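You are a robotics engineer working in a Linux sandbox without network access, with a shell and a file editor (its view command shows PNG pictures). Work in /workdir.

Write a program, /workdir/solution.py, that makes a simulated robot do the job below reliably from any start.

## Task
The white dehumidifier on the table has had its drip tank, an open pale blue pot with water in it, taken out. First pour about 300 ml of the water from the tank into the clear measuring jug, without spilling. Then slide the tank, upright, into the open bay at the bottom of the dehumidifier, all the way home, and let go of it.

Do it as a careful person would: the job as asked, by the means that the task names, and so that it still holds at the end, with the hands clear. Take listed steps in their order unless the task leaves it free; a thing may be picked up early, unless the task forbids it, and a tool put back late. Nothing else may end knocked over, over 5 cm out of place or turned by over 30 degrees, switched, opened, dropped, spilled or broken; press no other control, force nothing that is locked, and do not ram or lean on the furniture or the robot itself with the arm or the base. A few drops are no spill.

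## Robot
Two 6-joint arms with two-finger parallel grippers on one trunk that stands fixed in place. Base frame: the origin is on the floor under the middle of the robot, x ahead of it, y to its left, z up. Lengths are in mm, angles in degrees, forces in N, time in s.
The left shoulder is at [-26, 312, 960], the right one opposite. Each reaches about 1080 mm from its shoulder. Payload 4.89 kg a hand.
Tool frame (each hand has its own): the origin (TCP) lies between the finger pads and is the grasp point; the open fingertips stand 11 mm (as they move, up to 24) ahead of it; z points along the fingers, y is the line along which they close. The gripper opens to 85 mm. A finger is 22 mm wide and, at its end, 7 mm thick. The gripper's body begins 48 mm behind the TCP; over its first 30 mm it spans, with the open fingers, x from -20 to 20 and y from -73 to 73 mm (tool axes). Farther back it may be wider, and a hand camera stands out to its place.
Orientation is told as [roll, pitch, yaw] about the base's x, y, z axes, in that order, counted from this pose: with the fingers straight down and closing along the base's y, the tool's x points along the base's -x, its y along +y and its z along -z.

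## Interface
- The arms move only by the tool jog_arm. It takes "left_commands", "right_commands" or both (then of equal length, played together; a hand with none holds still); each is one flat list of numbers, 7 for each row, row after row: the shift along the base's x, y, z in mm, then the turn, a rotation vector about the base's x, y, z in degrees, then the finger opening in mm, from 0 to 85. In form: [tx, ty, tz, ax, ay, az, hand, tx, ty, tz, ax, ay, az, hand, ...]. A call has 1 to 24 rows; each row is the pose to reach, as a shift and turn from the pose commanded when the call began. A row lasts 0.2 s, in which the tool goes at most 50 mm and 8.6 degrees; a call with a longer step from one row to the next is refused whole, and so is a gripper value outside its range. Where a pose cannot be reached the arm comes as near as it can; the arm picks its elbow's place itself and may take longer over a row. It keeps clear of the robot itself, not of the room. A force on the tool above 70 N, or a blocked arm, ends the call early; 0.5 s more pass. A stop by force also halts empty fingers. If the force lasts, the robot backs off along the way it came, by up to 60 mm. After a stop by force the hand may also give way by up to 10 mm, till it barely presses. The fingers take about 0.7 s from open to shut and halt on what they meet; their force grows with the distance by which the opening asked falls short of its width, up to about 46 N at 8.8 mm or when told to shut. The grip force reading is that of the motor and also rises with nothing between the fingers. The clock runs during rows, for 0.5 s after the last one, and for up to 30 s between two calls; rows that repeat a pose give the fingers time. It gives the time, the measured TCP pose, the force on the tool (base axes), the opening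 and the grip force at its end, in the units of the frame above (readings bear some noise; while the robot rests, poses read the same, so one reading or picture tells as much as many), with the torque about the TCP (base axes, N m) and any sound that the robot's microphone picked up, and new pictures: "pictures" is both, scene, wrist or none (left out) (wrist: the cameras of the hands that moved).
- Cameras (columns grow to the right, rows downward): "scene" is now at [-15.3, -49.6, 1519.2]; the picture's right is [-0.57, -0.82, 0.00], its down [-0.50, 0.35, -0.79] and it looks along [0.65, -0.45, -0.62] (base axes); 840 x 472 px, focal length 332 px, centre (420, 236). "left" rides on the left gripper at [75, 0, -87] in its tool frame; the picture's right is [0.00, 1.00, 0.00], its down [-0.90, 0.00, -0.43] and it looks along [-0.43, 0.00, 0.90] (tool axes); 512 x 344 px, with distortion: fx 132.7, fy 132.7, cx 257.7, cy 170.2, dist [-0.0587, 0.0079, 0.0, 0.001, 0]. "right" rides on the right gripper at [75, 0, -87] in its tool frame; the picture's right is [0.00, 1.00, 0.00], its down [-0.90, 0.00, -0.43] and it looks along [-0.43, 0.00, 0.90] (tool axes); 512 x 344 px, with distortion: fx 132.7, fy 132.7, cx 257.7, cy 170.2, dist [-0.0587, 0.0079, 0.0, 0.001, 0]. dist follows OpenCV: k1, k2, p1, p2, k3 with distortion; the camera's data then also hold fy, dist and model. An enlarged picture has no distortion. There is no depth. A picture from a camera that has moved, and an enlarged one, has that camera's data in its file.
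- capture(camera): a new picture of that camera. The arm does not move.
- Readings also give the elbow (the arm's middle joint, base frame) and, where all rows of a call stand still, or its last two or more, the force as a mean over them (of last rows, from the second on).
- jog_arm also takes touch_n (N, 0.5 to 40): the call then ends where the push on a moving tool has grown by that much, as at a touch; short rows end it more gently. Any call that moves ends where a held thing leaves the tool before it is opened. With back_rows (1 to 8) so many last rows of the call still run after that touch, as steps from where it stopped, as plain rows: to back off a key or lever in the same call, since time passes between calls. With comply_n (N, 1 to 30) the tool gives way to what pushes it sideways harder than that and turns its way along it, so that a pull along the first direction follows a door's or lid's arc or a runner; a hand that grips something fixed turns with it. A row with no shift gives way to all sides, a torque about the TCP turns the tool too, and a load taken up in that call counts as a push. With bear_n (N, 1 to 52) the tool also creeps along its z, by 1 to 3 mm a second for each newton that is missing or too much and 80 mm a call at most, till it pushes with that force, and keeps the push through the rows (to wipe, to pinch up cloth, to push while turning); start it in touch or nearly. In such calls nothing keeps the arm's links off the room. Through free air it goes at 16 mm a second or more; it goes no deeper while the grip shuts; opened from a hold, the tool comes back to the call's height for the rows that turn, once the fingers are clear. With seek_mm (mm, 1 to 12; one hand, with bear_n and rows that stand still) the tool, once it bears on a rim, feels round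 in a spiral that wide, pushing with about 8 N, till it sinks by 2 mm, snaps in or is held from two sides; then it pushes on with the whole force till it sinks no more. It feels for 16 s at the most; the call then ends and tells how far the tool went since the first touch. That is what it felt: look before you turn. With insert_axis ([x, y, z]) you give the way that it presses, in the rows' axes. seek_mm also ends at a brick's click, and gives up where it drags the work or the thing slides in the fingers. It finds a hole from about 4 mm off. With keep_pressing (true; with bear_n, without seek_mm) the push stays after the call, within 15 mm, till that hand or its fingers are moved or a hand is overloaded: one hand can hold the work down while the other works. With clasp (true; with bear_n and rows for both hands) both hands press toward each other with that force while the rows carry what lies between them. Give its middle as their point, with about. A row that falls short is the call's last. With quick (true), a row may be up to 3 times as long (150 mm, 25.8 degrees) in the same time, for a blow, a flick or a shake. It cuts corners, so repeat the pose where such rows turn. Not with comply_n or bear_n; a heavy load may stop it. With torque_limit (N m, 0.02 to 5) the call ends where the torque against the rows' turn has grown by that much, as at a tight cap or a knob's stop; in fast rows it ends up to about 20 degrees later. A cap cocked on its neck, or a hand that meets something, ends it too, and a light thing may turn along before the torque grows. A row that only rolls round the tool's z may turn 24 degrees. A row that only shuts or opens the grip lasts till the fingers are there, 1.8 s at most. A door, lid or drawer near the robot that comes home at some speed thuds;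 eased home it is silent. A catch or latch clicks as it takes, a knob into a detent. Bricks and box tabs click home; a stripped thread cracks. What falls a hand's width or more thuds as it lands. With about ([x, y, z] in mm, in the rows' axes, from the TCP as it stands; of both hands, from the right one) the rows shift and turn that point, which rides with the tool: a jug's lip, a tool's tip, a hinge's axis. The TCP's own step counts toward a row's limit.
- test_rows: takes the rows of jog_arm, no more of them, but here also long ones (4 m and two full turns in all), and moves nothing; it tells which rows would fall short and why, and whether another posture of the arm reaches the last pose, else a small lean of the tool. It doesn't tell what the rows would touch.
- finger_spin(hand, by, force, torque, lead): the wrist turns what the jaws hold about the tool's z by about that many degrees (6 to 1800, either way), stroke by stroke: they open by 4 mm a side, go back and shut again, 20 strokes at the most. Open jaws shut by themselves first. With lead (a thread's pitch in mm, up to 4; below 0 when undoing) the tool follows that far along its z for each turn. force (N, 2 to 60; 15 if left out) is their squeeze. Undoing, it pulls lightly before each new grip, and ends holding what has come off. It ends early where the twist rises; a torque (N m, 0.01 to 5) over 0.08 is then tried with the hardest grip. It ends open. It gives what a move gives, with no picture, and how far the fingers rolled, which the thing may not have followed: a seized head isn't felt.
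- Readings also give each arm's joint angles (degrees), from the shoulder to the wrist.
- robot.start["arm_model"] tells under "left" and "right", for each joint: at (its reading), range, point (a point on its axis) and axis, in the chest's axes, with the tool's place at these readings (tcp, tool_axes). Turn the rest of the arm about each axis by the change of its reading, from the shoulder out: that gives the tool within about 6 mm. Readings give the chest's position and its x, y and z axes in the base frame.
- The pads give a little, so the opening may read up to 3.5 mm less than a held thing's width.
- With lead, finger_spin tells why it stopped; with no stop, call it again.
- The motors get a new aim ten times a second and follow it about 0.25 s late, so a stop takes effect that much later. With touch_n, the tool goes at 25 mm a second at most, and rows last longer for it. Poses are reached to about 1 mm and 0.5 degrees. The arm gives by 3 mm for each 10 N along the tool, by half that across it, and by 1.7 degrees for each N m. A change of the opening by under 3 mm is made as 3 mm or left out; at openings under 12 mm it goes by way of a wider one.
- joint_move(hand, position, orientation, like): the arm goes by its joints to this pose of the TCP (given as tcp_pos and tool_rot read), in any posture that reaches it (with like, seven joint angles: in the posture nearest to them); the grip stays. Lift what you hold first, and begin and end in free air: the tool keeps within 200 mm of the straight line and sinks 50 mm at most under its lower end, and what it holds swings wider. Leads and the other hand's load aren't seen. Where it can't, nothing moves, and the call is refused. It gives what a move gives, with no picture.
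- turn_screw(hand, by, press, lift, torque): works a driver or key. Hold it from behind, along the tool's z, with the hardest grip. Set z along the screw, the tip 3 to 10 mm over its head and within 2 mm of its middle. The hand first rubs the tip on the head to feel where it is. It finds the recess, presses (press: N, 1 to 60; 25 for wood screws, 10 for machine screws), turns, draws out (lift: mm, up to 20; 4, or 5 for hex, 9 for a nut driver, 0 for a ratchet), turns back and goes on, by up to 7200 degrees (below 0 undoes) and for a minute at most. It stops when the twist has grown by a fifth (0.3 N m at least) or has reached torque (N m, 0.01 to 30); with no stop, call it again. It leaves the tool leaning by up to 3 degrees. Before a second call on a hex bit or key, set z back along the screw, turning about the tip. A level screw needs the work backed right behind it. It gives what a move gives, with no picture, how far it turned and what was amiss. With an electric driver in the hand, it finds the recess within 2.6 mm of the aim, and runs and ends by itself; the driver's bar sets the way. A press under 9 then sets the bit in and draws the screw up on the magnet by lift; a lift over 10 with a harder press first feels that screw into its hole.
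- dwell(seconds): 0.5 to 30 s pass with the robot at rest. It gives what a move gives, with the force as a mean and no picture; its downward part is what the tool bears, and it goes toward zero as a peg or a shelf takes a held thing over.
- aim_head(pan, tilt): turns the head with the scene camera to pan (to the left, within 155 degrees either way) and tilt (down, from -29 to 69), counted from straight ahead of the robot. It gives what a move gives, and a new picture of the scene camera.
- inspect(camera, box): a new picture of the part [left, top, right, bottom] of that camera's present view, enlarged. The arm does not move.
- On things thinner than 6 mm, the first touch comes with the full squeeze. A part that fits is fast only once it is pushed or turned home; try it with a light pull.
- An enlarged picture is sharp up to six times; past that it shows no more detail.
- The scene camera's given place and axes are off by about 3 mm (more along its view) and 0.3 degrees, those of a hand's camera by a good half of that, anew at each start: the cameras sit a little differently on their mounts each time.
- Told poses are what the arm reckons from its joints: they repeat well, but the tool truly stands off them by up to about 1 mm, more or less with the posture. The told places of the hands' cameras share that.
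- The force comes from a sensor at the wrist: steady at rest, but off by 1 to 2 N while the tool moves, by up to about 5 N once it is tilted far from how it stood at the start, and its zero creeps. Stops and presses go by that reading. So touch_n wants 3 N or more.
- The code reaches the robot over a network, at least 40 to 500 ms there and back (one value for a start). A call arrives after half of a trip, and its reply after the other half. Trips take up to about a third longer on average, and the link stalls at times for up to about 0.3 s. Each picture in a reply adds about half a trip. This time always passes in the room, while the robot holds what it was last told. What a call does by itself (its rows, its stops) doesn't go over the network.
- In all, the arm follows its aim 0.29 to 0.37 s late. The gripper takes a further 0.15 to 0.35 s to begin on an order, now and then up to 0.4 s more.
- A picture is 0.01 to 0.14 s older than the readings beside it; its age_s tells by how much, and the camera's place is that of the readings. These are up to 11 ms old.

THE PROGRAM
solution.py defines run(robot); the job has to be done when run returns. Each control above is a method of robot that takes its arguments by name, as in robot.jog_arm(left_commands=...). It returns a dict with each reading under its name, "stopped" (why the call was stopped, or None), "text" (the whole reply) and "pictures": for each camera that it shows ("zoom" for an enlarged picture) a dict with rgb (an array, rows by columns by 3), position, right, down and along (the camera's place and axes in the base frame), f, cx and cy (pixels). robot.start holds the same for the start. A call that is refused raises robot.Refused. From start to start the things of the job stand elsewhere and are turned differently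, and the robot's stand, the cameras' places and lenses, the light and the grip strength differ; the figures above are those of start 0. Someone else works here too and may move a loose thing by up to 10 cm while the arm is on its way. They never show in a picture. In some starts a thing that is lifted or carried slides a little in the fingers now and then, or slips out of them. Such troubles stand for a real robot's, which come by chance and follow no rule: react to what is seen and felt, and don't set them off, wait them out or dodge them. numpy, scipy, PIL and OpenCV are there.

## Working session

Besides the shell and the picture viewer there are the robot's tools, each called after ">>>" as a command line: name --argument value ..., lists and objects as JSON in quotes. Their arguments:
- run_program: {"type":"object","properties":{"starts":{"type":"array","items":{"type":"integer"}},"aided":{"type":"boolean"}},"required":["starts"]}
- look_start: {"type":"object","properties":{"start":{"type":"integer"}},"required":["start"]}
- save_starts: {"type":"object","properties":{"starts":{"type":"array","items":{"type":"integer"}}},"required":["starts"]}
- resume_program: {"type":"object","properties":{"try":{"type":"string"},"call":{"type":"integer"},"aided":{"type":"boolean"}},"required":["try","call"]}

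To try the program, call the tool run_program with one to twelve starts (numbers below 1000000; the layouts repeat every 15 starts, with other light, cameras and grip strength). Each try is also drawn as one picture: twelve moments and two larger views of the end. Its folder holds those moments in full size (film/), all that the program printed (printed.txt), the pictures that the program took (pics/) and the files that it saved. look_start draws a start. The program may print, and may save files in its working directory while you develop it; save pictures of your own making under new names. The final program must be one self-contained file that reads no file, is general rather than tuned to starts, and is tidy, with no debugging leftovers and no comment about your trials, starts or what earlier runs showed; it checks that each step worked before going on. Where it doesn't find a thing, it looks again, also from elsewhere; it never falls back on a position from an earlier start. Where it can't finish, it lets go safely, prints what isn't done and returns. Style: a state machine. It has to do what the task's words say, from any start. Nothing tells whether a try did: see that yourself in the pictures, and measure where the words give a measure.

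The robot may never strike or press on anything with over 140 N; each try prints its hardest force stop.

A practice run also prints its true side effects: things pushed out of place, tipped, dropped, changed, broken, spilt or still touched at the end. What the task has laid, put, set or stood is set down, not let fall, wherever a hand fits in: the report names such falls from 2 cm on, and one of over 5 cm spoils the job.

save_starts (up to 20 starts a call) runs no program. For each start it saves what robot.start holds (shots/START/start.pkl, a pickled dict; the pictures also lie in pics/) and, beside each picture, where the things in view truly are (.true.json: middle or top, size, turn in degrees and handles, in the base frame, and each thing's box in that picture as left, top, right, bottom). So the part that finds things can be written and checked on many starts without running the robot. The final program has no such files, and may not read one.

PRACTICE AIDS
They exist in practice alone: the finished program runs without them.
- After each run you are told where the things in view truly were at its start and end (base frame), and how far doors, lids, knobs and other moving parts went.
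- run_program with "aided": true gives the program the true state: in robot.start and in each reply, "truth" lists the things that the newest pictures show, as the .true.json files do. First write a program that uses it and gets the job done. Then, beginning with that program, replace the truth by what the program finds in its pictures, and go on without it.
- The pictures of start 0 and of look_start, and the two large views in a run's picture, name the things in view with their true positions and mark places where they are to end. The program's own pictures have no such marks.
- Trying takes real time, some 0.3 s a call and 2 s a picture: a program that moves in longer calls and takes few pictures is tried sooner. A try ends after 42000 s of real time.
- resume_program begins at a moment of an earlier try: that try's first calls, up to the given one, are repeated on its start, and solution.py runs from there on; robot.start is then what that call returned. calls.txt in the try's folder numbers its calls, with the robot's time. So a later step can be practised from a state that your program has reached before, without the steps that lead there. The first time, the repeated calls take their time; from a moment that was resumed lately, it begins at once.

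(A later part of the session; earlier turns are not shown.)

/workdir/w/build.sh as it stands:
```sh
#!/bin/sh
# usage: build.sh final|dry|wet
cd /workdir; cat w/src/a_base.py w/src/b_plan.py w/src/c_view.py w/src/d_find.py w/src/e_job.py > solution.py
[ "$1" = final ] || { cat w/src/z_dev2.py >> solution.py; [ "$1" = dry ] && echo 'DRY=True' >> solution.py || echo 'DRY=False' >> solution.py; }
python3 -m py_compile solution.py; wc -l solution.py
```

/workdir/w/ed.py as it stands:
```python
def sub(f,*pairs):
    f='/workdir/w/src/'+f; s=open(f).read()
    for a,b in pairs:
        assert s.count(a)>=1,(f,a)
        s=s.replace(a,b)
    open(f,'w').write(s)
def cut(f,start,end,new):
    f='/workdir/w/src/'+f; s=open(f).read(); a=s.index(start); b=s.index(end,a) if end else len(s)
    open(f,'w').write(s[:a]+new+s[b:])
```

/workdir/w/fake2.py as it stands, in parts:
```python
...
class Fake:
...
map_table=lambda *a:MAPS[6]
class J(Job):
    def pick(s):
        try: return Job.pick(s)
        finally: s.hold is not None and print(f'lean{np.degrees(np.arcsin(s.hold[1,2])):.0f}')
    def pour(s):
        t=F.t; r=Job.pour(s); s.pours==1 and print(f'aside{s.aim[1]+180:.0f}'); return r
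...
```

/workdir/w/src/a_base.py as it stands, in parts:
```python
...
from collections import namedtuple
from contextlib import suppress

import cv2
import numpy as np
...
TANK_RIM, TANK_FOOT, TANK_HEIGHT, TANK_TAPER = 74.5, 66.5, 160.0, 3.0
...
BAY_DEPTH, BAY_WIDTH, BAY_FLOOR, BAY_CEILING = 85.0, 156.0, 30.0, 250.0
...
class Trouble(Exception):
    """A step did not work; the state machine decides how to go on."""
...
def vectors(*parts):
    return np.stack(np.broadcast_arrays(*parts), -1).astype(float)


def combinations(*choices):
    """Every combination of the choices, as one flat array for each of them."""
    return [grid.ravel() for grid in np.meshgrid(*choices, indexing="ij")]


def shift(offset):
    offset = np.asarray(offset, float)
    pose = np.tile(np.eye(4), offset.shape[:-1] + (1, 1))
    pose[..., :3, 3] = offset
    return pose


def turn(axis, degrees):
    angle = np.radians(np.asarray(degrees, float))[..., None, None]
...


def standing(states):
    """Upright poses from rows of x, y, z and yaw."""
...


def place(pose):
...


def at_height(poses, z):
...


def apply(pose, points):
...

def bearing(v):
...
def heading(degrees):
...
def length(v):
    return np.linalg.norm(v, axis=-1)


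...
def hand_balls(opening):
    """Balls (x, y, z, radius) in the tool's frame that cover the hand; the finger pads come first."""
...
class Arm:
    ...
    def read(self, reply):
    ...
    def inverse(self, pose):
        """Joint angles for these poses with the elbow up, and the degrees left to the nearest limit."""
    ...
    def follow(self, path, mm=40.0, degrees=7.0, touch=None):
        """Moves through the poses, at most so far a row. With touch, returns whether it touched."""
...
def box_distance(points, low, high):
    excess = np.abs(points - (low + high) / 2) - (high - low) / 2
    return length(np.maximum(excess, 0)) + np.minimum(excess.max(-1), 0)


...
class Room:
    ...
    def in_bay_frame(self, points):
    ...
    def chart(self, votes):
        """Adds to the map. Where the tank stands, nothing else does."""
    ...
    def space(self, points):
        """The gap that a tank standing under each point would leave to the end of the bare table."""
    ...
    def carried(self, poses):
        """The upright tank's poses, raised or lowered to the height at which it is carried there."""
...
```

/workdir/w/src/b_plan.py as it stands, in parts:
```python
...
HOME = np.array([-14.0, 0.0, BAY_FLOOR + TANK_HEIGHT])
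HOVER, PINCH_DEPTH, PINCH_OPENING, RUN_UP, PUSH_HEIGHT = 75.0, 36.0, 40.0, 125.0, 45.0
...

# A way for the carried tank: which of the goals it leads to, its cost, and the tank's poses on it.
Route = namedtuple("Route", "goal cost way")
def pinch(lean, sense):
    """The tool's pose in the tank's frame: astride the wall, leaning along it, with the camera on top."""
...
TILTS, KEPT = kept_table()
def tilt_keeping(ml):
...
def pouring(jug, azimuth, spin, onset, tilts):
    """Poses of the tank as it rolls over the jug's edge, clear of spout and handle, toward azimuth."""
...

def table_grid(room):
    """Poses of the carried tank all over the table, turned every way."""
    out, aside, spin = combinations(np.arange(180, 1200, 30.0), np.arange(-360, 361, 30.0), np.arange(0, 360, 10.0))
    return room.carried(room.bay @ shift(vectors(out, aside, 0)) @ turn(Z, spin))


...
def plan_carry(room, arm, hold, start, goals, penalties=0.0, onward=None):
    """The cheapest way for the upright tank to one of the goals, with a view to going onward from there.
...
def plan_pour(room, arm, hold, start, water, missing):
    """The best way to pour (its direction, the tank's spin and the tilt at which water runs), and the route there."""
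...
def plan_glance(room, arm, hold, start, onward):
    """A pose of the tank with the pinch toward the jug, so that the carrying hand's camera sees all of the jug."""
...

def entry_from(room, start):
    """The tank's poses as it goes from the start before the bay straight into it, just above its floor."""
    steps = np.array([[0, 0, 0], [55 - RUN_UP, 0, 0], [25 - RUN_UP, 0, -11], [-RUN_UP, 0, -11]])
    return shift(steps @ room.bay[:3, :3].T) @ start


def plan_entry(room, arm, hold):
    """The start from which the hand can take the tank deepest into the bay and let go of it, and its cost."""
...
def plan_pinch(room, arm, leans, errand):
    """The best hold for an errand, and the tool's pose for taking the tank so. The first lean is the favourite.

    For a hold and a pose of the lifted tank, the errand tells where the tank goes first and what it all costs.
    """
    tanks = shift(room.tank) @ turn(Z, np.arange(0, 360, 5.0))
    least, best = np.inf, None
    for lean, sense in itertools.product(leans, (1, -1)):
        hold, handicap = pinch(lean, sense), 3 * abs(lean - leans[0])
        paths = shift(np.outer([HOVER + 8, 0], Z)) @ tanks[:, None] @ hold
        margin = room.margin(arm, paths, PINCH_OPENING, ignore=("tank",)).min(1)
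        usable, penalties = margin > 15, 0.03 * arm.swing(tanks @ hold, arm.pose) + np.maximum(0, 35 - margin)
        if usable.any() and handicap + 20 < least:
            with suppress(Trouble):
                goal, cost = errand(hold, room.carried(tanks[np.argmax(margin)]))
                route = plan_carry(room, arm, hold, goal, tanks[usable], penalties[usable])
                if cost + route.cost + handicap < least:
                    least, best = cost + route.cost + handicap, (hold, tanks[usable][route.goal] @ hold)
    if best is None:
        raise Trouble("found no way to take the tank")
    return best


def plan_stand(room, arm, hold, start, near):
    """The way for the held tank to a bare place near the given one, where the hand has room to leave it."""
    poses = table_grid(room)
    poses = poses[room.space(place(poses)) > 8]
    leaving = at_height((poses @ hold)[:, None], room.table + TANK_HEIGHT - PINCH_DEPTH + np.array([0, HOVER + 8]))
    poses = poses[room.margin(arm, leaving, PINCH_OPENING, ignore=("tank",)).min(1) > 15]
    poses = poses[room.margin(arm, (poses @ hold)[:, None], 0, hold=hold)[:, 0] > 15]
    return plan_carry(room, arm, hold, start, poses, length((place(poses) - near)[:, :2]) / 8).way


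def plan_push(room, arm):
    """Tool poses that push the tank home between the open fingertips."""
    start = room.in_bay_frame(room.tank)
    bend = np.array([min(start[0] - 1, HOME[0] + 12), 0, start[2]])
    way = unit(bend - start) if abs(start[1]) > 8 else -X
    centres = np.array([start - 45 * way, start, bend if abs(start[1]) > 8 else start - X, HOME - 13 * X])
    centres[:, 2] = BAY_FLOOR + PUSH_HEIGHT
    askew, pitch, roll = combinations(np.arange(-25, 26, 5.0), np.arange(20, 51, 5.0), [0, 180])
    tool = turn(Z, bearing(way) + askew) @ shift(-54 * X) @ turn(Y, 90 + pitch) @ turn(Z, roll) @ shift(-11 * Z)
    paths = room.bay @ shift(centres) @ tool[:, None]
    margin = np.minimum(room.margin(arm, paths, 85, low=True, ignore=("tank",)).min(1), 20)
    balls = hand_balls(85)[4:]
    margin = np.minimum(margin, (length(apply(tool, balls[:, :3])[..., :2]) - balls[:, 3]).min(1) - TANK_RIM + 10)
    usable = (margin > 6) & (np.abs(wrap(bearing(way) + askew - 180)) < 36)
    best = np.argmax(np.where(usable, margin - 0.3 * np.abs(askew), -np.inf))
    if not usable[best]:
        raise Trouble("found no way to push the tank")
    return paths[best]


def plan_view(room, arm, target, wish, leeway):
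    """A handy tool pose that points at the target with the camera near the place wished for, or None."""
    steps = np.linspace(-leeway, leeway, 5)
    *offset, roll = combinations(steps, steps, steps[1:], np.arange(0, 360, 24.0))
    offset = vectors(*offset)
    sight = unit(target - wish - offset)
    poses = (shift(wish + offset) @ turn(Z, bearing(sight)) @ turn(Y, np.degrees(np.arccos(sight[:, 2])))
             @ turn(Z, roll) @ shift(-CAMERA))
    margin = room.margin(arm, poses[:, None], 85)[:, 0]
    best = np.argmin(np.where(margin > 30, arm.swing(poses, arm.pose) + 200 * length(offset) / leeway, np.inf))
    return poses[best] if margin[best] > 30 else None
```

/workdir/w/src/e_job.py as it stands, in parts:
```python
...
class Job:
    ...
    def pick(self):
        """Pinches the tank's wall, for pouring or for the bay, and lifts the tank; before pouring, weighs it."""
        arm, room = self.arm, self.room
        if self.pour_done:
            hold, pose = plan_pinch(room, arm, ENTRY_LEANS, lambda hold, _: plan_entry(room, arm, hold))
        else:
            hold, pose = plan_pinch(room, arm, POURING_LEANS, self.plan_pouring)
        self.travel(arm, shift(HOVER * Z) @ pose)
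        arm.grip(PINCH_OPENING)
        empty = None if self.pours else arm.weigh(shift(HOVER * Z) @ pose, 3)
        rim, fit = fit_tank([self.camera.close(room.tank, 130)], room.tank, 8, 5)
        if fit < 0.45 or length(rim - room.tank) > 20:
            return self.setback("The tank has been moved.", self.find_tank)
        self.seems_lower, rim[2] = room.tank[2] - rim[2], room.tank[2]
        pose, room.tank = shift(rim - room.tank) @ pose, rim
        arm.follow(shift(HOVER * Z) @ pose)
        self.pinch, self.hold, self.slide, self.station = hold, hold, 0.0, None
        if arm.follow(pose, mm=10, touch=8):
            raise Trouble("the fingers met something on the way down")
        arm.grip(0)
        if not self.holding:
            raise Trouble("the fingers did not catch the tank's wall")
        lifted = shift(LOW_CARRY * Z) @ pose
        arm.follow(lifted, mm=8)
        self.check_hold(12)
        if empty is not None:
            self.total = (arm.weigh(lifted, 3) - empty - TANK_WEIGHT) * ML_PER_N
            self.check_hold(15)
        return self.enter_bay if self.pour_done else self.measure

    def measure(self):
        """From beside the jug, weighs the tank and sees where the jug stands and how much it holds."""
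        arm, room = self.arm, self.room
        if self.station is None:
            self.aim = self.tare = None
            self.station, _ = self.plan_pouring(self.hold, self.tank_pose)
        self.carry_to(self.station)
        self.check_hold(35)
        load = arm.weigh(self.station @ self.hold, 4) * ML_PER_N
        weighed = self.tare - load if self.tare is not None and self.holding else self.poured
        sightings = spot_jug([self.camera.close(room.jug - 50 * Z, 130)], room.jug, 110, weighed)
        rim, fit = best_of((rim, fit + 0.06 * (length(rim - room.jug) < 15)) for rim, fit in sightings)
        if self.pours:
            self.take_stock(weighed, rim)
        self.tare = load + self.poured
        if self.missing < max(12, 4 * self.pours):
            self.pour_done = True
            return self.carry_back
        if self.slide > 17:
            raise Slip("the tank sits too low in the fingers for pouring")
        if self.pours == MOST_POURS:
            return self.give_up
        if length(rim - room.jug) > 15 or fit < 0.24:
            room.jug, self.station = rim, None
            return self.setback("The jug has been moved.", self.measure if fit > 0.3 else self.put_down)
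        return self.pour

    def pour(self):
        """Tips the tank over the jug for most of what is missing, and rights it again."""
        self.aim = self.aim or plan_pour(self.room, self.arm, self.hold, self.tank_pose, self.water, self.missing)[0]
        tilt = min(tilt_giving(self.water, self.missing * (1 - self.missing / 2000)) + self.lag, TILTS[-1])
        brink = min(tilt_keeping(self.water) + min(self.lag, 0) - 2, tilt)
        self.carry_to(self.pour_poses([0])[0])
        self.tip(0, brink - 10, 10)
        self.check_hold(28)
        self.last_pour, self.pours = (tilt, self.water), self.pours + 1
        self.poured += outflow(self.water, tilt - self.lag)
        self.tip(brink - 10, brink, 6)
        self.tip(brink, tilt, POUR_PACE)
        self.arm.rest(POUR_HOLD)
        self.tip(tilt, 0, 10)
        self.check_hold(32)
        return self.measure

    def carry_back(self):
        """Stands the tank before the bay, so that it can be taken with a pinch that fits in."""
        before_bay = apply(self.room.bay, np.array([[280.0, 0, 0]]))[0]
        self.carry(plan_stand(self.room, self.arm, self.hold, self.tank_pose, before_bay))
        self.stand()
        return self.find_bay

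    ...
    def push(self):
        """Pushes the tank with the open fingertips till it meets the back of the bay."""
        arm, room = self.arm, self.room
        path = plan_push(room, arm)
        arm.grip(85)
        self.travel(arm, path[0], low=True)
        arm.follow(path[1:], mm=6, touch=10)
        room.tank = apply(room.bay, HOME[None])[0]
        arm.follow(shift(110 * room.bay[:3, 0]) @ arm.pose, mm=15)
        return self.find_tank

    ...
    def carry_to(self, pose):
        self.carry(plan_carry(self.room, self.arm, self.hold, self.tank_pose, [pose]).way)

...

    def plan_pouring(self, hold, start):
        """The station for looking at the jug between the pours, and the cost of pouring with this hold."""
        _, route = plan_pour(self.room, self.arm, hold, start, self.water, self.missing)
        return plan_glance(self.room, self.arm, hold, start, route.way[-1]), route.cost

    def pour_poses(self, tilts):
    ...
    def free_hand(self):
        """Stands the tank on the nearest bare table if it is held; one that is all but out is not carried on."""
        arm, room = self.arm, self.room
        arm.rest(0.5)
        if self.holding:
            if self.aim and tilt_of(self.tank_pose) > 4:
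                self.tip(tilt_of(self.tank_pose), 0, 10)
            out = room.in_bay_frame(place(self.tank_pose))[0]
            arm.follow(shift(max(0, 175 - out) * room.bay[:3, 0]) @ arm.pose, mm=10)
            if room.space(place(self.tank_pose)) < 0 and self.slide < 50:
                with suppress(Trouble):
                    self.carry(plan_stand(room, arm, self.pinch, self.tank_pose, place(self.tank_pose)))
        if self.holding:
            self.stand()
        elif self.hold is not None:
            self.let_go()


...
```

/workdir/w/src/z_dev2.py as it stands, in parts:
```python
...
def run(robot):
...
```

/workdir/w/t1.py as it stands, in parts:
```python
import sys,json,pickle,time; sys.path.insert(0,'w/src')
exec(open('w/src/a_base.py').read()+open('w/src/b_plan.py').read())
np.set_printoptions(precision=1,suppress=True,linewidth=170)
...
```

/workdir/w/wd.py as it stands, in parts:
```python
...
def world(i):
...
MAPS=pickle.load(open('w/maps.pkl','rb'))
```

```bash
cd /workdir && for s in 106 120; do echo == $s; grep -E '^(~~|c[0-9])' runs/024_start$s/log.txt | grep -vE ' (survey|find_bay|find_jug) ' | cut -c1-130 | head -14; done; grep -E '^c[0-9]' runs/024_start124/log.txt | head -14 | cut -c1-100; for s in 124 146 120; do awk '{for(i=1;i<=NF;i++) if($i ~ /^real=/){split($i,a,"="); s+=a[2]}} END{print s}' runs/024_start$s/log.txt; done
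```

```text
== 106
c19 t34 find_tank pt.68 at [ 338.  -101.8  160. ] err [0.2 3.6 0.3]
~~ c27 pick t=65.5 [-0.2  0.8 -0.7] tilt 0 0 op 40.5
c34 t77 pick ft.63 fh1.33 fh1.3 w393 p0 lag1.6 lean-0
~~ c35 measure t=86.7 [ -1.3  -0.5 -40.7] tilt 1 0 op 2.8
c36 t87 measure fh40.65 w393 p0 lag1.6
c41 t94 regrip at [ 477.3 -111.   160. ] err [ 1.8 -0.   0.3]
c43 t97 find_tank pt.65 at [ 477.3 -111.   160. ] err [0.6 2.1 0.3]
~~ c51 pick t=119.7 [ 1.2  1.1 -0. ] tilt 0 0 op 40.0
c58 t132 pick ft.6 fh.09 fh-0.2 w357 p0 lag1.6 lean-0
c65 t150 measure fh-1.44 sj.45/.45 w357 p0 lag1.6
c76 t186 pour fh-1.77 fh-0.91 tilt82.5
~~ c77 measure t=193.0 [ 0.9 -2.5 -2.9] tilt 1 0 op 2.8
c84 t208 measure fh3.35 sj.44/.44 w357 p0 lag1.6
~~ c93 pour t=238.1 [ 0.6 -1.8 -8.8] tilt 28 28 op 2.8
== 120
c19 t33 find_tank pt.72 at [198.   65.1 160. ] err [ 0.3  4.3 -0. ]
~~ c27 pick t=79.2 [ 0.6  2.1 -0.4] tilt 0 0 op 40.4
~~ c29 pick t=82.5 [ -0.    0.1 -40.9] tilt 0 0 op 2.8
c30 t82 pick ft.75 fh38.09 w400 p0 lag1.6 lean-12
c35 t90 regrip at [195.2  65.1 160. ] err [ 0.  -0.8 -0. ]
c37 t92 find_tank pt.71 at [195.2  65.1 160. ] err [-3.1  1.9 -0. ]
~~ c45 pick t=136.8 [1.  3.1 0.3] tilt 0 0 op 40.0
c52 t148 pick ft.74 fh.74 fh.91 w466 p0 lag1.6 lean-12
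~~ c53 measure t=158.3 [ -1.4  -3.2 -42.6] tilt 1 0 op 2.8
c54 t158 measure fh39.79 w466 p0 lag1.6
c59 t165 regrip at [374.8 -56.6 160. ] err [ 0.7  2.6 -0. ]
c61 t167 find_tank pt.69 at [374.8 -56.6 160. ] err [-3.7  0.  -0. ]
~~ c69 pick t=212.5 [1.3 2.8 0.7] tilt 0 0 op 40.0
~~ c70 pick t=214.3 [-0.  -1.8  1.4] tilt 0 1 op 5.6
c7 t9 survey st. st.76 ft.71 sc.64 sc.67
c11 t17 find_bay fc.64 err [ 2.8 -1.   0.7] 0.4
c17 t27 find_jug sj.51/.37 sj.55/.55 err [ 0.8 -0.4  1.2]
c19 t30 find_tank pt.72 at [251.7  69.3 160. ] err [0.6 0.6 0.7]
c30 t80 pick ft.66 fh25.43 w400 p0 lag1.6 lean-0
c35 t88 regrip at [251.7  67.9 160. ] err [1.7 0.8 0.7]
c37 t90 find_tank pt.73 at [251.7  67.9 160. ] err [-0.5  0.4  0.7]
c48 t139 pick ft.66 fh26.14 w400 p0 lag1.6 lean-0
c53 t148 regrip at [249.6  64.3 160. ] err [1.8 2.7 0.7]
c55 t150 find_tank pt.71 at [249.6  64.3 160. ] err [0.5 0.4 0.7]
c66 t198 pick ft.67 fh18.83 w400 p0 lag1.6 lean-0
c71 t208 regrip at [248.9  60.8 160. ] err [1.1 3.7 0.7]
c73 t210 find_tank pt.72 at [248.9  60.8 160. ] err [-0.2  0.4  0.7]
c88 t263 pick ft.66 fh3.61 fh3.66 w439 p0 lag1.6 lean-0
834.9
562.8
866.4
```

```bash
cd /workdir && cat > w/t.py <<'E'
exec(open('w/ed.py').read())
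sub('a_base.py',('    return np.linalg.norm(v, axis=-1)\n','    return np.sqrt(np.einsum("...i,...i", v, v))\n'),
('np.minimum(excess.max(-1), 0)','np.minimum(reduce(np.maximum, np.moveaxis(excess, -1, 0)), 0)'),('from contextlib import suppress\n','from contextlib import suppress\nfrom functools import reduce\n'))
E
cat > w/t6.py <<'E'
exec(open('w/wd.py').read())
import cProfile,pstats
room,arm=world(4); room.votes=0; room.chart(MAPS[6]); hold=pinch(0,1); st=room.carried(shift(room.tank)@turn(Z,180))
cProfile.run('plan_pour(room,arm,hold,st,400,300)','/tmp/p'); pstats.Stats('/tmp/p').sort_stats('tottime').print_stats(9)
E
python3 w/t6.py | tail -18; python3 w/t.py; python3 w/t6.py | tail -18
```

```text
         30882 function calls (30834 primitive calls) in 2.042 seconds

   Ordered by: internal time
   List reduced from 286 to 9 due to restriction <9>

   ncalls  tottime  percall  cumtime  percall filename:lineno(function)
      500    1.072    0.002    1.072    0.002 {method 'reduce' of 'numpy.ufunc' objects}
       10    0.318    0.032    1.965    0.196 a_base:344(clearance)
       70    0.182    0.003    0.830    0.012 a_base:271(box_distance)
       30    0.095    0.003    0.180    0.006 a_base:276(post_distance)
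      114    0.060    0.001    0.060    0.001 a_base:297(in_bay_frame)
      130    0.032    0.000    0.033    0.000 a_base:103(apply)
        1    0.029    0.029    1.959    1.959 b_plan:104(plan_carry)
      188    0.028    0.000    0.038    0.000 a_base:83(turn)



         32081 function calls (32033 primitive calls) in 1.129 seconds

   Ordered by: internal time
   List reduced from 287 to 9 due to restriction <9>

   ncalls  tottime  percall  cumtime  percall filename:lineno(function)
       10    0.281    0.028    1.062    0.106 a_base:345(clearance)
      271    0.211    0.001    0.211    0.001 {built-in method numpy._core._multiarray_umath.c_einsum}
       70    0.166    0.002    0.285    0.004 a_base:272(box_distance)
       30    0.095    0.003    0.127    0.004 a_base:277(post_distance)
      271    0.070    0.000    0.282    0.001 a_base:120(length)
      114    0.060    0.001    0.060    0.001 a_base:298(in_bay_frame)
      159    0.058    0.000    0.058    0.000 {method 'reduce' of 'numpy.ufunc' objects}
      130    0.032    0.000    0.032    0.000 a_base:104(apply)
        1    0.027    0.027    1.077    1.077 b_plan:104(plan_carry)
```

```bash
cd /workdir && cat > w/t.py <<'E'
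exec(open('w/ed.py').read())
cut('b_plan.py','def table_grid(','def entry_from(','''class Roadmap:
    """Where an arm can carry the upright tank with a given hold. Costs are in steps of 30 mm or 10 degrees."""

    def __init__(self, room, arm, hold):
        self.room, self.arm, self.hold = room, arm, hold
        out, aside, spin = combinations(np.arange(180, 1200, 30), np.arange(-360, 361, 30), np.arange(0, 360, 10))
        poses = room.carried(room.bay @ standing(vectors(out, aside, 0, spin)))
        margins = self.margin(poses)
        self.poses, self.margins = poses[margins > 8], margins[margins > 8]

    def margin(self, poses):
        return self.room.margin(self.arm, (poses @ self.hold)[:, None], 0, hold=self.hold)[:, 0]

    def hazard(self, poses):
        """How bad a place it would be for the tank to slip: 0 over the bare table, up to 8 over other things."""
        return np.maximum(0, 14 - self.room.space(place(poses))) / 10

    def route(self, start, goals, penalties=0.0, onward=None):
        """The cheapest route to one of the goals, with a view to going onward from there."""
        poses = np.concatenate([[start, start if onward is None else onward], goals, self.poses])
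        toll = 1 + self.hazard(poses) + np.pad(np.maximum(0, 25 - self.margins) / 4, (2 + len(goals), 0))
        features = np.column_stack([place(poses)[:, :2] / 30, self.arm.inverse(poses @ self.hold)[0][:, 5] / 10])
        a, b = cKDTree(features).query_pairs(2.0, output_type="ndarray").T
        steps = (length(features[a] - features[b]) + 1e-3) * (toll[a] + toll[b]) / 2
        costs, previous = dijkstra(coo_matrix((steps, (a, b)), (len(poses),) * 2), False, [0, 1], True)
        total = penalties + (costs[0] + np.minimum(costs[1], 500))[2:2 + len(goals)]
        if not np.isfinite(total).any():
            raise Trouble("found no free path for the tank")
        nodes = [2 + np.argmin(total)]
        while nodes[-1]:
            nodes.append(previous[0, nodes[-1]])
        way = poses[nodes[::-1]]
        states = np.column_stack([place(way), np.unwrap(bearing(way[:, :3, 0]), period=360)])
        states = uniform_filter1d(np.repeat(np.pad(states, ((1, 1), (0, 0)), "edge"), 3, 0), 9, 0, mode="nearest")
        return Route(nodes[0] - 2, total.min(), np.concatenate([self.room.carried(standing(states)), way[-1:]]))

    def pour(self, start, water, missing):
        """The best way to pour (its direction, the tank's spin and the tilt at which water runs), and its route."""
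        azimuth, aside = combinations(np.arange(0, 360, 7.5), [0, 15, -15, 30, -30])
        aims = vectors(azimuth, aside - 180, tilt_keeping(water))
        tilts = np.linspace(0, min(TILTS[-1], tilt_keeping(water - missing) + 8), 10)
        paths = pouring(self.room.jug, aims[:, :1], aims[:, 1:2], tilt_keeping(water), tilts)
        margin = self.room.margin(self.arm, paths @ self.hold, 0, hold=self.hold, ignore=("jug",)).min(1)
        penalties = 3 * np.maximum(0, 24 - margin) + 2 * np.abs(aside) + 8 * self.hazard(paths[:, 0])
        route = self.route(start, paths[margin > 10, 0], penalties[margin > 10])
        return tuple(aims[margin > 10][route.goal]), route

    def station(self, start, onward):
        """A pose of the tank with the pinch toward the jug, so that the hand's camera sees all of the jug."""
        azimuth, aside, away = combinations(np.arange(0, 360, 7.5), [0, 10, 20], [300, 270])
        poses = self.room.carried(shift(self.room.jug - away[:, None] * heading(azimuth))
                                  @ turn(Z, azimuth - np.sign(self.hold[1, 0]) * aside))
        usable = self.margin(poses) > 15
        penalties = (300 - away) / 5 + np.abs(aside - 5) / 2 + 8 * self.hazard(poses)
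        return self.route(start, poses[usable], penalties[usable], onward).way[-1]

    def way_to_stand(self, start, near):
        """The way to a bare place near the given one, where the hand has room to leave the tank."""
        poses = self.poses[(self.room.space(place(self.poses)) > 8) & (self.margins > 15)]
        heights = self.room.table + TANK_HEIGHT - PINCH_DEPTH + np.array([0, HOVER + 8])
        leaving = at_height((poses @ self.hold)[:, None], heights)
        poses = poses[self.room.margin(self.arm, leaving, PINCH_OPENING, ignore=("tank",)).min(1) > 15]
        return self.route(start, poses, length((place(poses) - near)[:, :2]) / 8).way


''')
cut('b_plan.py','def plan_stand(','def plan_push(','')
sub('b_plan.py',('''                goal, cost = errand(hold, room.carried(tanks[np.argmax(margin)]))
                route = plan_carry(room, arm, hold, goal, tanks[usable], penalties[usable])
''','''                roadmap = Roadmap(room, arm, hold)
                goal, cost = errand(roadmap, tanks[np.argmax(margin)])
                route = roadmap.route(goal, tanks[usable], penalties[usable])
'''),("For a hold and a pose of the lifted tank, the errand tells where the tank goes first and what it all costs.","Given a hold's roadmap and the tank's pose, the errand tells where the tank goes first and what the rest costs."))
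sub('e_job.py',('lambda hold, _: plan_entry(room, arm, hold))','lambda roadmap, _: plan_entry(room, arm, roadmap.hold))'),
('self.plan_pouring(self.hold, self.tank_pose)','self.plan_pouring(self.roadmap(), self.tank_pose)'),
('plan_pour(self.room, self.arm, self.hold, self.tank_pose, self.water','self.roadmap().pour(self.tank_pose, self.water'),
('plan_stand(self.room, self.arm, self.hold, self.tank_pose, before_bay)','self.roadmap().way_to_stand(self.tank_pose, before_bay)'),
('plan_stand(room, arm, self.pinch, self.tank_pose,','Roadmap(room, arm, self.pinch).way_to_stand(self.tank_pose,'),
('plan_carry(self.room, self.arm, self.hold, self.tank_pose, [pose]).way','self.roadmap().route(self.tank_pose, [pose]).way'),
('''    def plan_pouring(self, hold, start):
        """The station for looking at the jug between the pours, and the cost of pouring with this hold."""
        _, route = plan_pour(self.room, self.arm, hold, start, self.water, self.missing)
        return plan_glance(self.room, self.arm, hold, start, route.way[-1]), route.cost
''','''    def roadmap(self):
        return Roadmap(self.room, self.arm, self.hold)

    def plan_pouring(self, roadmap, start):
        """The station for looking at the jug between the pours, and the cost of pouring."""
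        _, route = roadmap.pour(start, self.water, self.missing)
        return roadmap.station(start, route.way[-1]), route.cost
'''))
E
python3 w/t.py; (timeout 500 python3 w/fake2.py 2 > w/f0.txt 2>&1 &  timeout 500 python3 w/fake2.py 3 > w/f1.txt 2>&1; wait); cat w/f0.txt w/f1.txt | sed 's/the tank //g; s/ in the fingers//g'
```

```text
2 0 t248 held119 cpu22 jug299 lean6 aside0 lean28 OK 
2 1 t248 held118 cpu17 jug299 lean-0 aside0 lean28 OK 
2 2 t293 held128 cpu42 jug299 lean12 aside0 measure: sits too low for pouring lean12 pour: has slid 39 mm lean6 lean28 OK 
2 3 t256 held117 cpu19 jug299 lean0 aside0 lean28 OK 
2 4 t249 held120 cpu23 jug299 lean-0 aside0 lean-28 OK 
2 5 t267 held117 cpu25 jug299 lean-0 aside0 pour: has slid 41 mm lean0 lean28 push: found no way to push The tank is not home yet. push: found no way to push The tank is not home yet. push: found no way to push The tank is not home yet. push: found no way to push The tank is not home yet. push: foun
2 6 t250 held119 cpu20 jug299 lean-0 aside0 lean-28 OK 
2 7 t303 held132 cpu38 jug299 lean-0 pick: has slid 23 mm lean-0 aside0 measure: has slid 36 mm lean-0 lean28 OK 
2 8 t240 held113 cpu21 jug299 lean-0 aside0 lean28 OK 
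2 9 t252 held117 cpu22 jug299 lean-0 aside0 lean28 OK 
2 10 t245 held118 cpu22 jug299 lean-0 aside0 lean28 OK 
2 11 t247 held117 cpu17 jug299 lean20 aside30 lean28 OK 
2 12 t254 held124 cpu28 jug299 lean-0 aside0 lean28 OK 
2 13 t245 held107 cpu32 jug299 lean-0 aside0 lean-28 OK 
2 14 t243 held112 cpu27 jug299 lean6 aside0 lean-28 OK 
3 0 t251 held115 cpu20 jug299 lean-0 aside0 lean28 OK 
3 1 t248 held118 cpu17 jug299 lean-0 aside0 lean28 OK 
3 2 t279 held129 cpu34 jug299 lean-0 aside0 measure: sits too low for pouring lean-0 lean28 OK 
3 3 t313 held149 cpu22 jug299 lean-0 aside0 pour: has slid 29 mm lean0 lean28 OK 
3 4 t250 held121 cpu23 jug299 lean-0 aside0 lean-28 OK 
3 5 t247 held118 cpu19 jug299 lean-0 aside0 lean28 OK 
3 6 t249 held119 cpu21 jug299 lean-0 aside0 lean-28 OK 
3 7 t344 held161 cpu46 jug299 lean12 aside0 measure: sits too low for pouring lean-0 pour: has slid 43 mm lean-12 lean28 OK 
3 8 t307 held153 cpu26 jug299 lean-0 aside0 pour: has slid 51 mm lean-0 lean28 OK 
3 9 t254 held118 cpu18 jug299 lean-0 aside0 lean28 OK 
3 10 t266 held122 cpu27 jug299 lean-0 aside0 pour: has slid 50 mm lean-0 lean28 OK 
3 11 t270 held122 cpu17 jug299 lean-20 aside0 lean28 OK 
3 12 t312 held126 cpu37 jug299 lean-0 aside0 measure: has slid 52 mm lean-0 pick: has slid 20 mm lean-0 pour: has slid 35 mm lean0 lean28 OK 
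3 13 t277 held119 cpu33 jug299 lean6 aside0 measure: sits too low for pouring lean6 lean-28 OK 
3 14 t239 held108 cpu27 jug299 lean6 aside0 lean-28 OK 
```

```bash
cd /workdir && cat > w/t.py <<'E'
exec(open('w/wd.py').read())
for i in (5,4,11,13,9,3):
  room,arm=world(i); print(i)
  for d in (0,20,50,63,70,77,84):
    s=''
    for a in (-60,-45,-30,-20,-9,0,9,20,30,45):
        room.tank=apply(room.bay,np.array([[d,a,190.]]))[0]
        try: plan_push(room,arm); s+='+'
        except Trouble: s+='.'
    print('  ',d,s,end='')
  print()
E
python3 w/t.py; sed -i 's/^class J(Job):/class J(Job):\n    def push(s):\n        if s.setbacks: print("at",s.room.in_bay_frame(s.room.tank))\n        return Job.push(s)/' w/fake2.py; python3 w/fake2.py 2 5
```

```text
5
   0 .....+....   20 ...++++...   50 ++++++++..   63 .++++++++.   70 ...++++++.   77 ...++++++.   84 ...++++++.
4
   0 .....+....   20 ...+++++..   50 ++++++++++   63 ++++++++++   70 ++++++++++   77 ++++++++++   84 ++++++++++
11
   0 .....+....   20 ....+++...   50 .++++++++.   63 .+++++++++   70 ++++++++++   77 ++++++++++   84 ++++++++++
13
   0 .....+....   20 .....+++..   50 ....++++++   63 ...+++++++   70 ...+++++++   77 ...+++++++   84 ..++++++++
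9
   0 .....+....   20 ...+++++..   50 ...+++++++   63 ...+++++++   70 ...+++++++   77 ..++++++++   84 ..++++++++
3
   0 .....+....   20 ....+++...   50 ...++++++.   63 ...+++++++   70 ...+++++++   77 ..++++++++   84 ..++++++++
2 5 t267 held117 cpu27 jug299 lean-0 aside0 pour: the tank has slid 41 mm in the fingers lean0 lean28 push: found no way to push the tank The tank is not home yet. at [ 63.   0. 190.] push: found no way to push the tank The tank is not home yet. at [ 63.   0. 190.] push: found no way to push the tank The tank is not home yet. at [ 63.   0. 190.] push: found 
```

```bash
cd /workdir && cat > w/t.py <<'E'
import sys
exec(open('w/fake2.py').read().split("if __name__=='__main__':\n  for")[0])
F=Fake(5,2); room,arm=world(5); room.jug=F.jug; print(room.in_bay_frame(F.jug))
room.tank=apply(room.bay,np.array([[63,0,190.]]))[0]
centres=np.array([[108,0,75],[63,0,75],[-27,0,75.]])
askew, pitch, roll = combinations(np.arange(-35, 36, 5.0), np.arange(20, 66, 5.0), [0, 180])
tool = turn(Z, 180 + askew) @ shift(-54 * X) @ turn(Y, 90 + pitch) @ turn(Z, roll) @ shift(-11 * Z)
paths = room.bay @ shift(centres) @ tool[:, None]
m=room.margin(arm, paths, 85, low=True, ignore=("tank",))
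balls = hand_balls(85)[4:]
t=(length(apply(tool, balls[:, :3])[..., :2]) - balls[:, 3]).min(1) - TANK_RIM + 10
for r in (0,1):
  print(np.hstack([np.clip(a,-99,99).reshape(15,10,2)[2:-2,2:,r].round().astype(int) for a in (m[:,0],m[:,2],t)]))
E
python3 w/t.py
```

```text
[ 592.  -115.3  144.5]
[[-68 -62 -48 -26  -2  22  47  99 -20   3  17  31  16  -4 -23 -99  25  23  22  14   5  -5 -14 -24]
 [-70 -65 -50 -26  -2  22  47  99 -20  -3  12  26  21   3 -26 -99  25  23  22  14   5  -5 -14 -24]
 [-67 -63 -47 -24   0  24  99  97 -23  -7   9  22  25   8 -99 -99  25  23  22  14   5  -5 -14 -24]
 [-60 -57 -41 -19   5  28  99  94 -27 -10   6  19  27   6 -99 -99  25  23  22  14   5  -5 -14 -24]
 [-50 -47 -32 -11  11  34  99  89 -30 -12   3  17  18 -19 -99 -99  25  23  22  14   5  -5 -14 -24]
 [-37 -35 -21  -1  20  88  95  84 -32 -14   1  13  -4 -99 -99 -99  25  23  22  14   5  -5 -14 -24]
 [-33 -20  -7  11  31  84  89  78 -32 -16  -2  -8 -58 -99 -99 -99  25  23  22  14   5  -5 -14 -24]
 [-28  -7   9  25  71  80  81  70 -31 -19 -25 -65 -99 -99 -99 -99  25  23  22  14   5  -5 -14 -24]
 [-17   2  48  58  67  77  72  61 -53 -60 -99 -99 -99 -99 -99 -99  25  23  22  14   5  -5 -14 -24]
 [ 25  35  45  54  64  71  61  49 -99 -99 -99 -99 -99 -99 -99 -99  25  23  22  14   5  -5 -14 -24]
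 [ 22  32  42  52  62  57  47  34 -99 -99 -99 -99 -99 -99 -99 -99  25  23  22  14   5  -5 -14 -24]]
[[-68 -62 -48 -26  -2  20  21  21 -20   3   6   7   8  -4 -23 -99  19   8  -4 -15 -27 -38 -50 -61]
 [-70 -65 -50 -26  -2  22  32  32 -20  -3  12  16  16   3 -26 -99  19   8  -4 -15 -27 -38 -50 -61]
 [-67 -63 -47 -24   0  24  43  43 -23  -7   9  18  16   8 -99 -99  19   8  -4 -15 -27 -38 -50 -61]
 [-60 -57 -41 -19   5  28  54  55 -27 -10   6  18  16   6 -99 -99  19   8  -4 -15 -27 -38 -50 -61]
 [-50 -47 -32 -11  11  34  65  66 -30 -12   3  17  16 -19 -99 -99  19   8  -4 -15 -27 -38 -50 -61]
 [-37 -35 -21  -1  20  75  77  77 -32 -14   1  13  -4 -99 -99 -99  19   8  -4 -15 -27 -38 -50 -61]
 [-33 -20  -7  11  31  84  88  78 -32 -16  -2  -8 -58 -99 -99 -99  19   8  -4 -15 -27 -38 -50 -61]
 [-28  -7   9  25  71  80  81  70 -31 -19 -25 -65 -99 -99 -99 -99  19   8  -4 -15 -27 -38 -50 -61]
 [-17   2  48  58  67  77  72  61 -53 -60 -99 -99 -99 -99 -99 -99  19   8  -4 -15 -27 -38 -50 -61]
 [ 25  35  45  54  64  71  61  49 -99 -99 -99 -99 -99 -99 -99 -99  19   8  -4 -15 -27 -38 -50 -61]
 [ 22  32  42  52  62  57  47  34 -99 -99 -99 -99 -99 -99 -99 -99  19   8  -4 -15 -27 -38 -50 -61]]
```

```bash
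cd /workdir && cat > w/t.py <<'E'
exec(open('w/ed.py').read())
cut('b_plan.py','def plan_push(','def plan_view(','''def plan_push(room, arm):
    """Tool poses that push the tank home between the open fingertips, toward the bay's middle if there is room."""
    out, aside, _ = room.in_bay_frame(room.tank)
    centring, askew, pitch, steeper, roll = [column[:, None] for column in combinations(
        [1, 0.5, 0], np.arange(-25, 26, 5.0), np.arange(20, 51, 2.5), [0, 4, 8], [0, 180])]
    stretch = max(out - HOME[0] - 12, 1)
    slope = centring * np.clip(aside / stretch, -0.6, 0.6) * (abs(aside) > 8)
    centres = vectors([out + 30, out, out - stretch / 2, out - stretch, HOME[0] - 13],
                      aside + slope * [30, 0, -stretch / 2, -stretch, -stretch], BAY_FLOOR + PUSH_HEIGHT)
    yaw = np.degrees(np.arctan(slope)) + askew
    tools = (turn(Z, 180 + yaw) @ shift(-54 * X) @ turn(Y, 90 + pitch + steeper * [1, 0.8, 0.5, 0.2, 0])
             @ turn(Z, roll) @ shift(-11 * Z))
    paths = room.bay @ shift(centres) @ tools
    balls = hand_balls(85)[4:]
    margin = np.minimum(room.margin(arm, paths, 85, low=True, ignore=("tank",)),
                        (length(apply(tools, balls[:, :3])[..., :2]) - balls[:, 3]).min(2) - TANK_RIM + 10)
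    margin = np.where(np.abs(yaw) < 36, margin.min(1, keepdims=True), -np.inf)
    best = np.argmax(np.minimum(margin, 20) + 3 * np.minimum(margin, 8) - 0.3 * np.abs(askew) - 0.2 * steeper
                     + 0.4 * abs(aside) * centring)
    if margin[best] < 2:
        raise Trouble("found no way to push the tank")
    return paths[best]


''')
sub('e_job.py',('''        arm.follow(shift(110 * room.bay[:3, 0]) @ arm.pose, mm=15)
''','''        arm.follow(path[room.in_bay_frame(place(path))[:, 0] > room.in_bay_frame(place(arm.pose))[0] - 1][::-1], mm=15)
'''))
exec(open('w/wd.py').read())
for i in (5,11,13):
  room,arm=world(i); print(i)
  for d in (0,20,50,63,70,77,84):
    s=''
    for a in (-60,-45,-30,-20,-9,0,9,20,30,45):
        room.tank=apply(room.bay,np.array([[d,a,190.]]))[0]
        try: plan_push(room,arm); s+='+'
        except Trouble: s+='.'
    print('  ',d,s,end='')
  print()
for i in (5,1,3,4,9,11,13):
  room,arm=world(i); print(i,end='')
  for a in (-60,-100,-125,-160):
    s=''
    for o in range(350,701,35):
        room.jug=apply(room.bay,np.array([[o,a,145.]]))[0]; c=[]
        for sense in (1,-1):
            with suppress(Trouble): c.append(plan_entry(room,arm,pinch(28,sense)))
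        if not c: s+='E'; continue
        room.tank=place(entry_from(room,min(c,key=lambda x:x[1])[0])[-1])
        try: plan_push(room,arm); s+='+'
        except Trouble: s+='.'
    print('  ',a,s,end='')
  print()
E
time python3 w/t.py
```

```text
5
   0 ++++++++++   20 ++++++++++   50 ++++++++++   63 ++++++++++   70 ++++++++++   77 ++++++++++   84 ++++++++++
11
   0 ++++++++++   20 ++++++++++   50 ++++++++++   63 ++++++++++   70 ++++++++++   77 ++++++++++   84 ++++++++++
13
   0 ++++++++++   20 ++++++++++   50 ++++++++++   63 ++++++++++   70 ++++++++++   77 ++++++++++   84 ++++++++++
5   -60 .......++++   -100 ......+++++   -125 +++++++++++   -160 +++++++++++
1   -60 ....+++++++   -100 +++++++++++   -125 +++++++++++   -160 +++++++++++
3   -60 ..+++++++++   -100 +++++++++++   -125 +++++++++++   -160 +++++++++++
4   -60 +++++++++++   -100 +++++++++++   -125 +++++++++++   -160 +++++++++++
9   -60 +++++++++++   -100 +++++++++++   -125 +++++++++++   -160 +++++++++++
11   -60 E++++++++++   -100 E++++++++++   -125 ..+++++++++   -160 .++++++++++
13   -60 +++++++++++   -100 +++++++++++   -125 +++++++++++   -160 +++++++++++
real	5m43.760s
user	5m31.391s
sys	0m12.518s
```

```bash
cd /workdir && cat > w/t.py <<'E'
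exec(open('w/ed.py').read())
sub('b_plan.py',('''    stretch = max(out - HOME[0] - 12, 1)
''','''    run_up, stretch = max(BAY_DEPTH + 10 - out, 30), max(out - HOME[0] - 12, 1)
'''),('[out + 30, out,','[out + run_up, out,'),('slope * [30, 0,','slope * [run_up, 0,'),('if margin[best] < 2:','if margin[best] < -12:'))
E
python3 w/t.py; python3 w/fake2.py 2 5;  python3 w/fake2.py 0 11; rm -rf keep/src_025; cp -r w/src keep/src_025; sh w/build.sh wet
```

```text
2 5 t267 held117 cpu26 jug299 lean-0 aside0 pour: the tank has slid 41 mm in the fingers lean0 lean28 OK 
0 11 t271 held124 cpu17 jug299 lean-20 aside0 lean28 OK 
1445 solution.py
```

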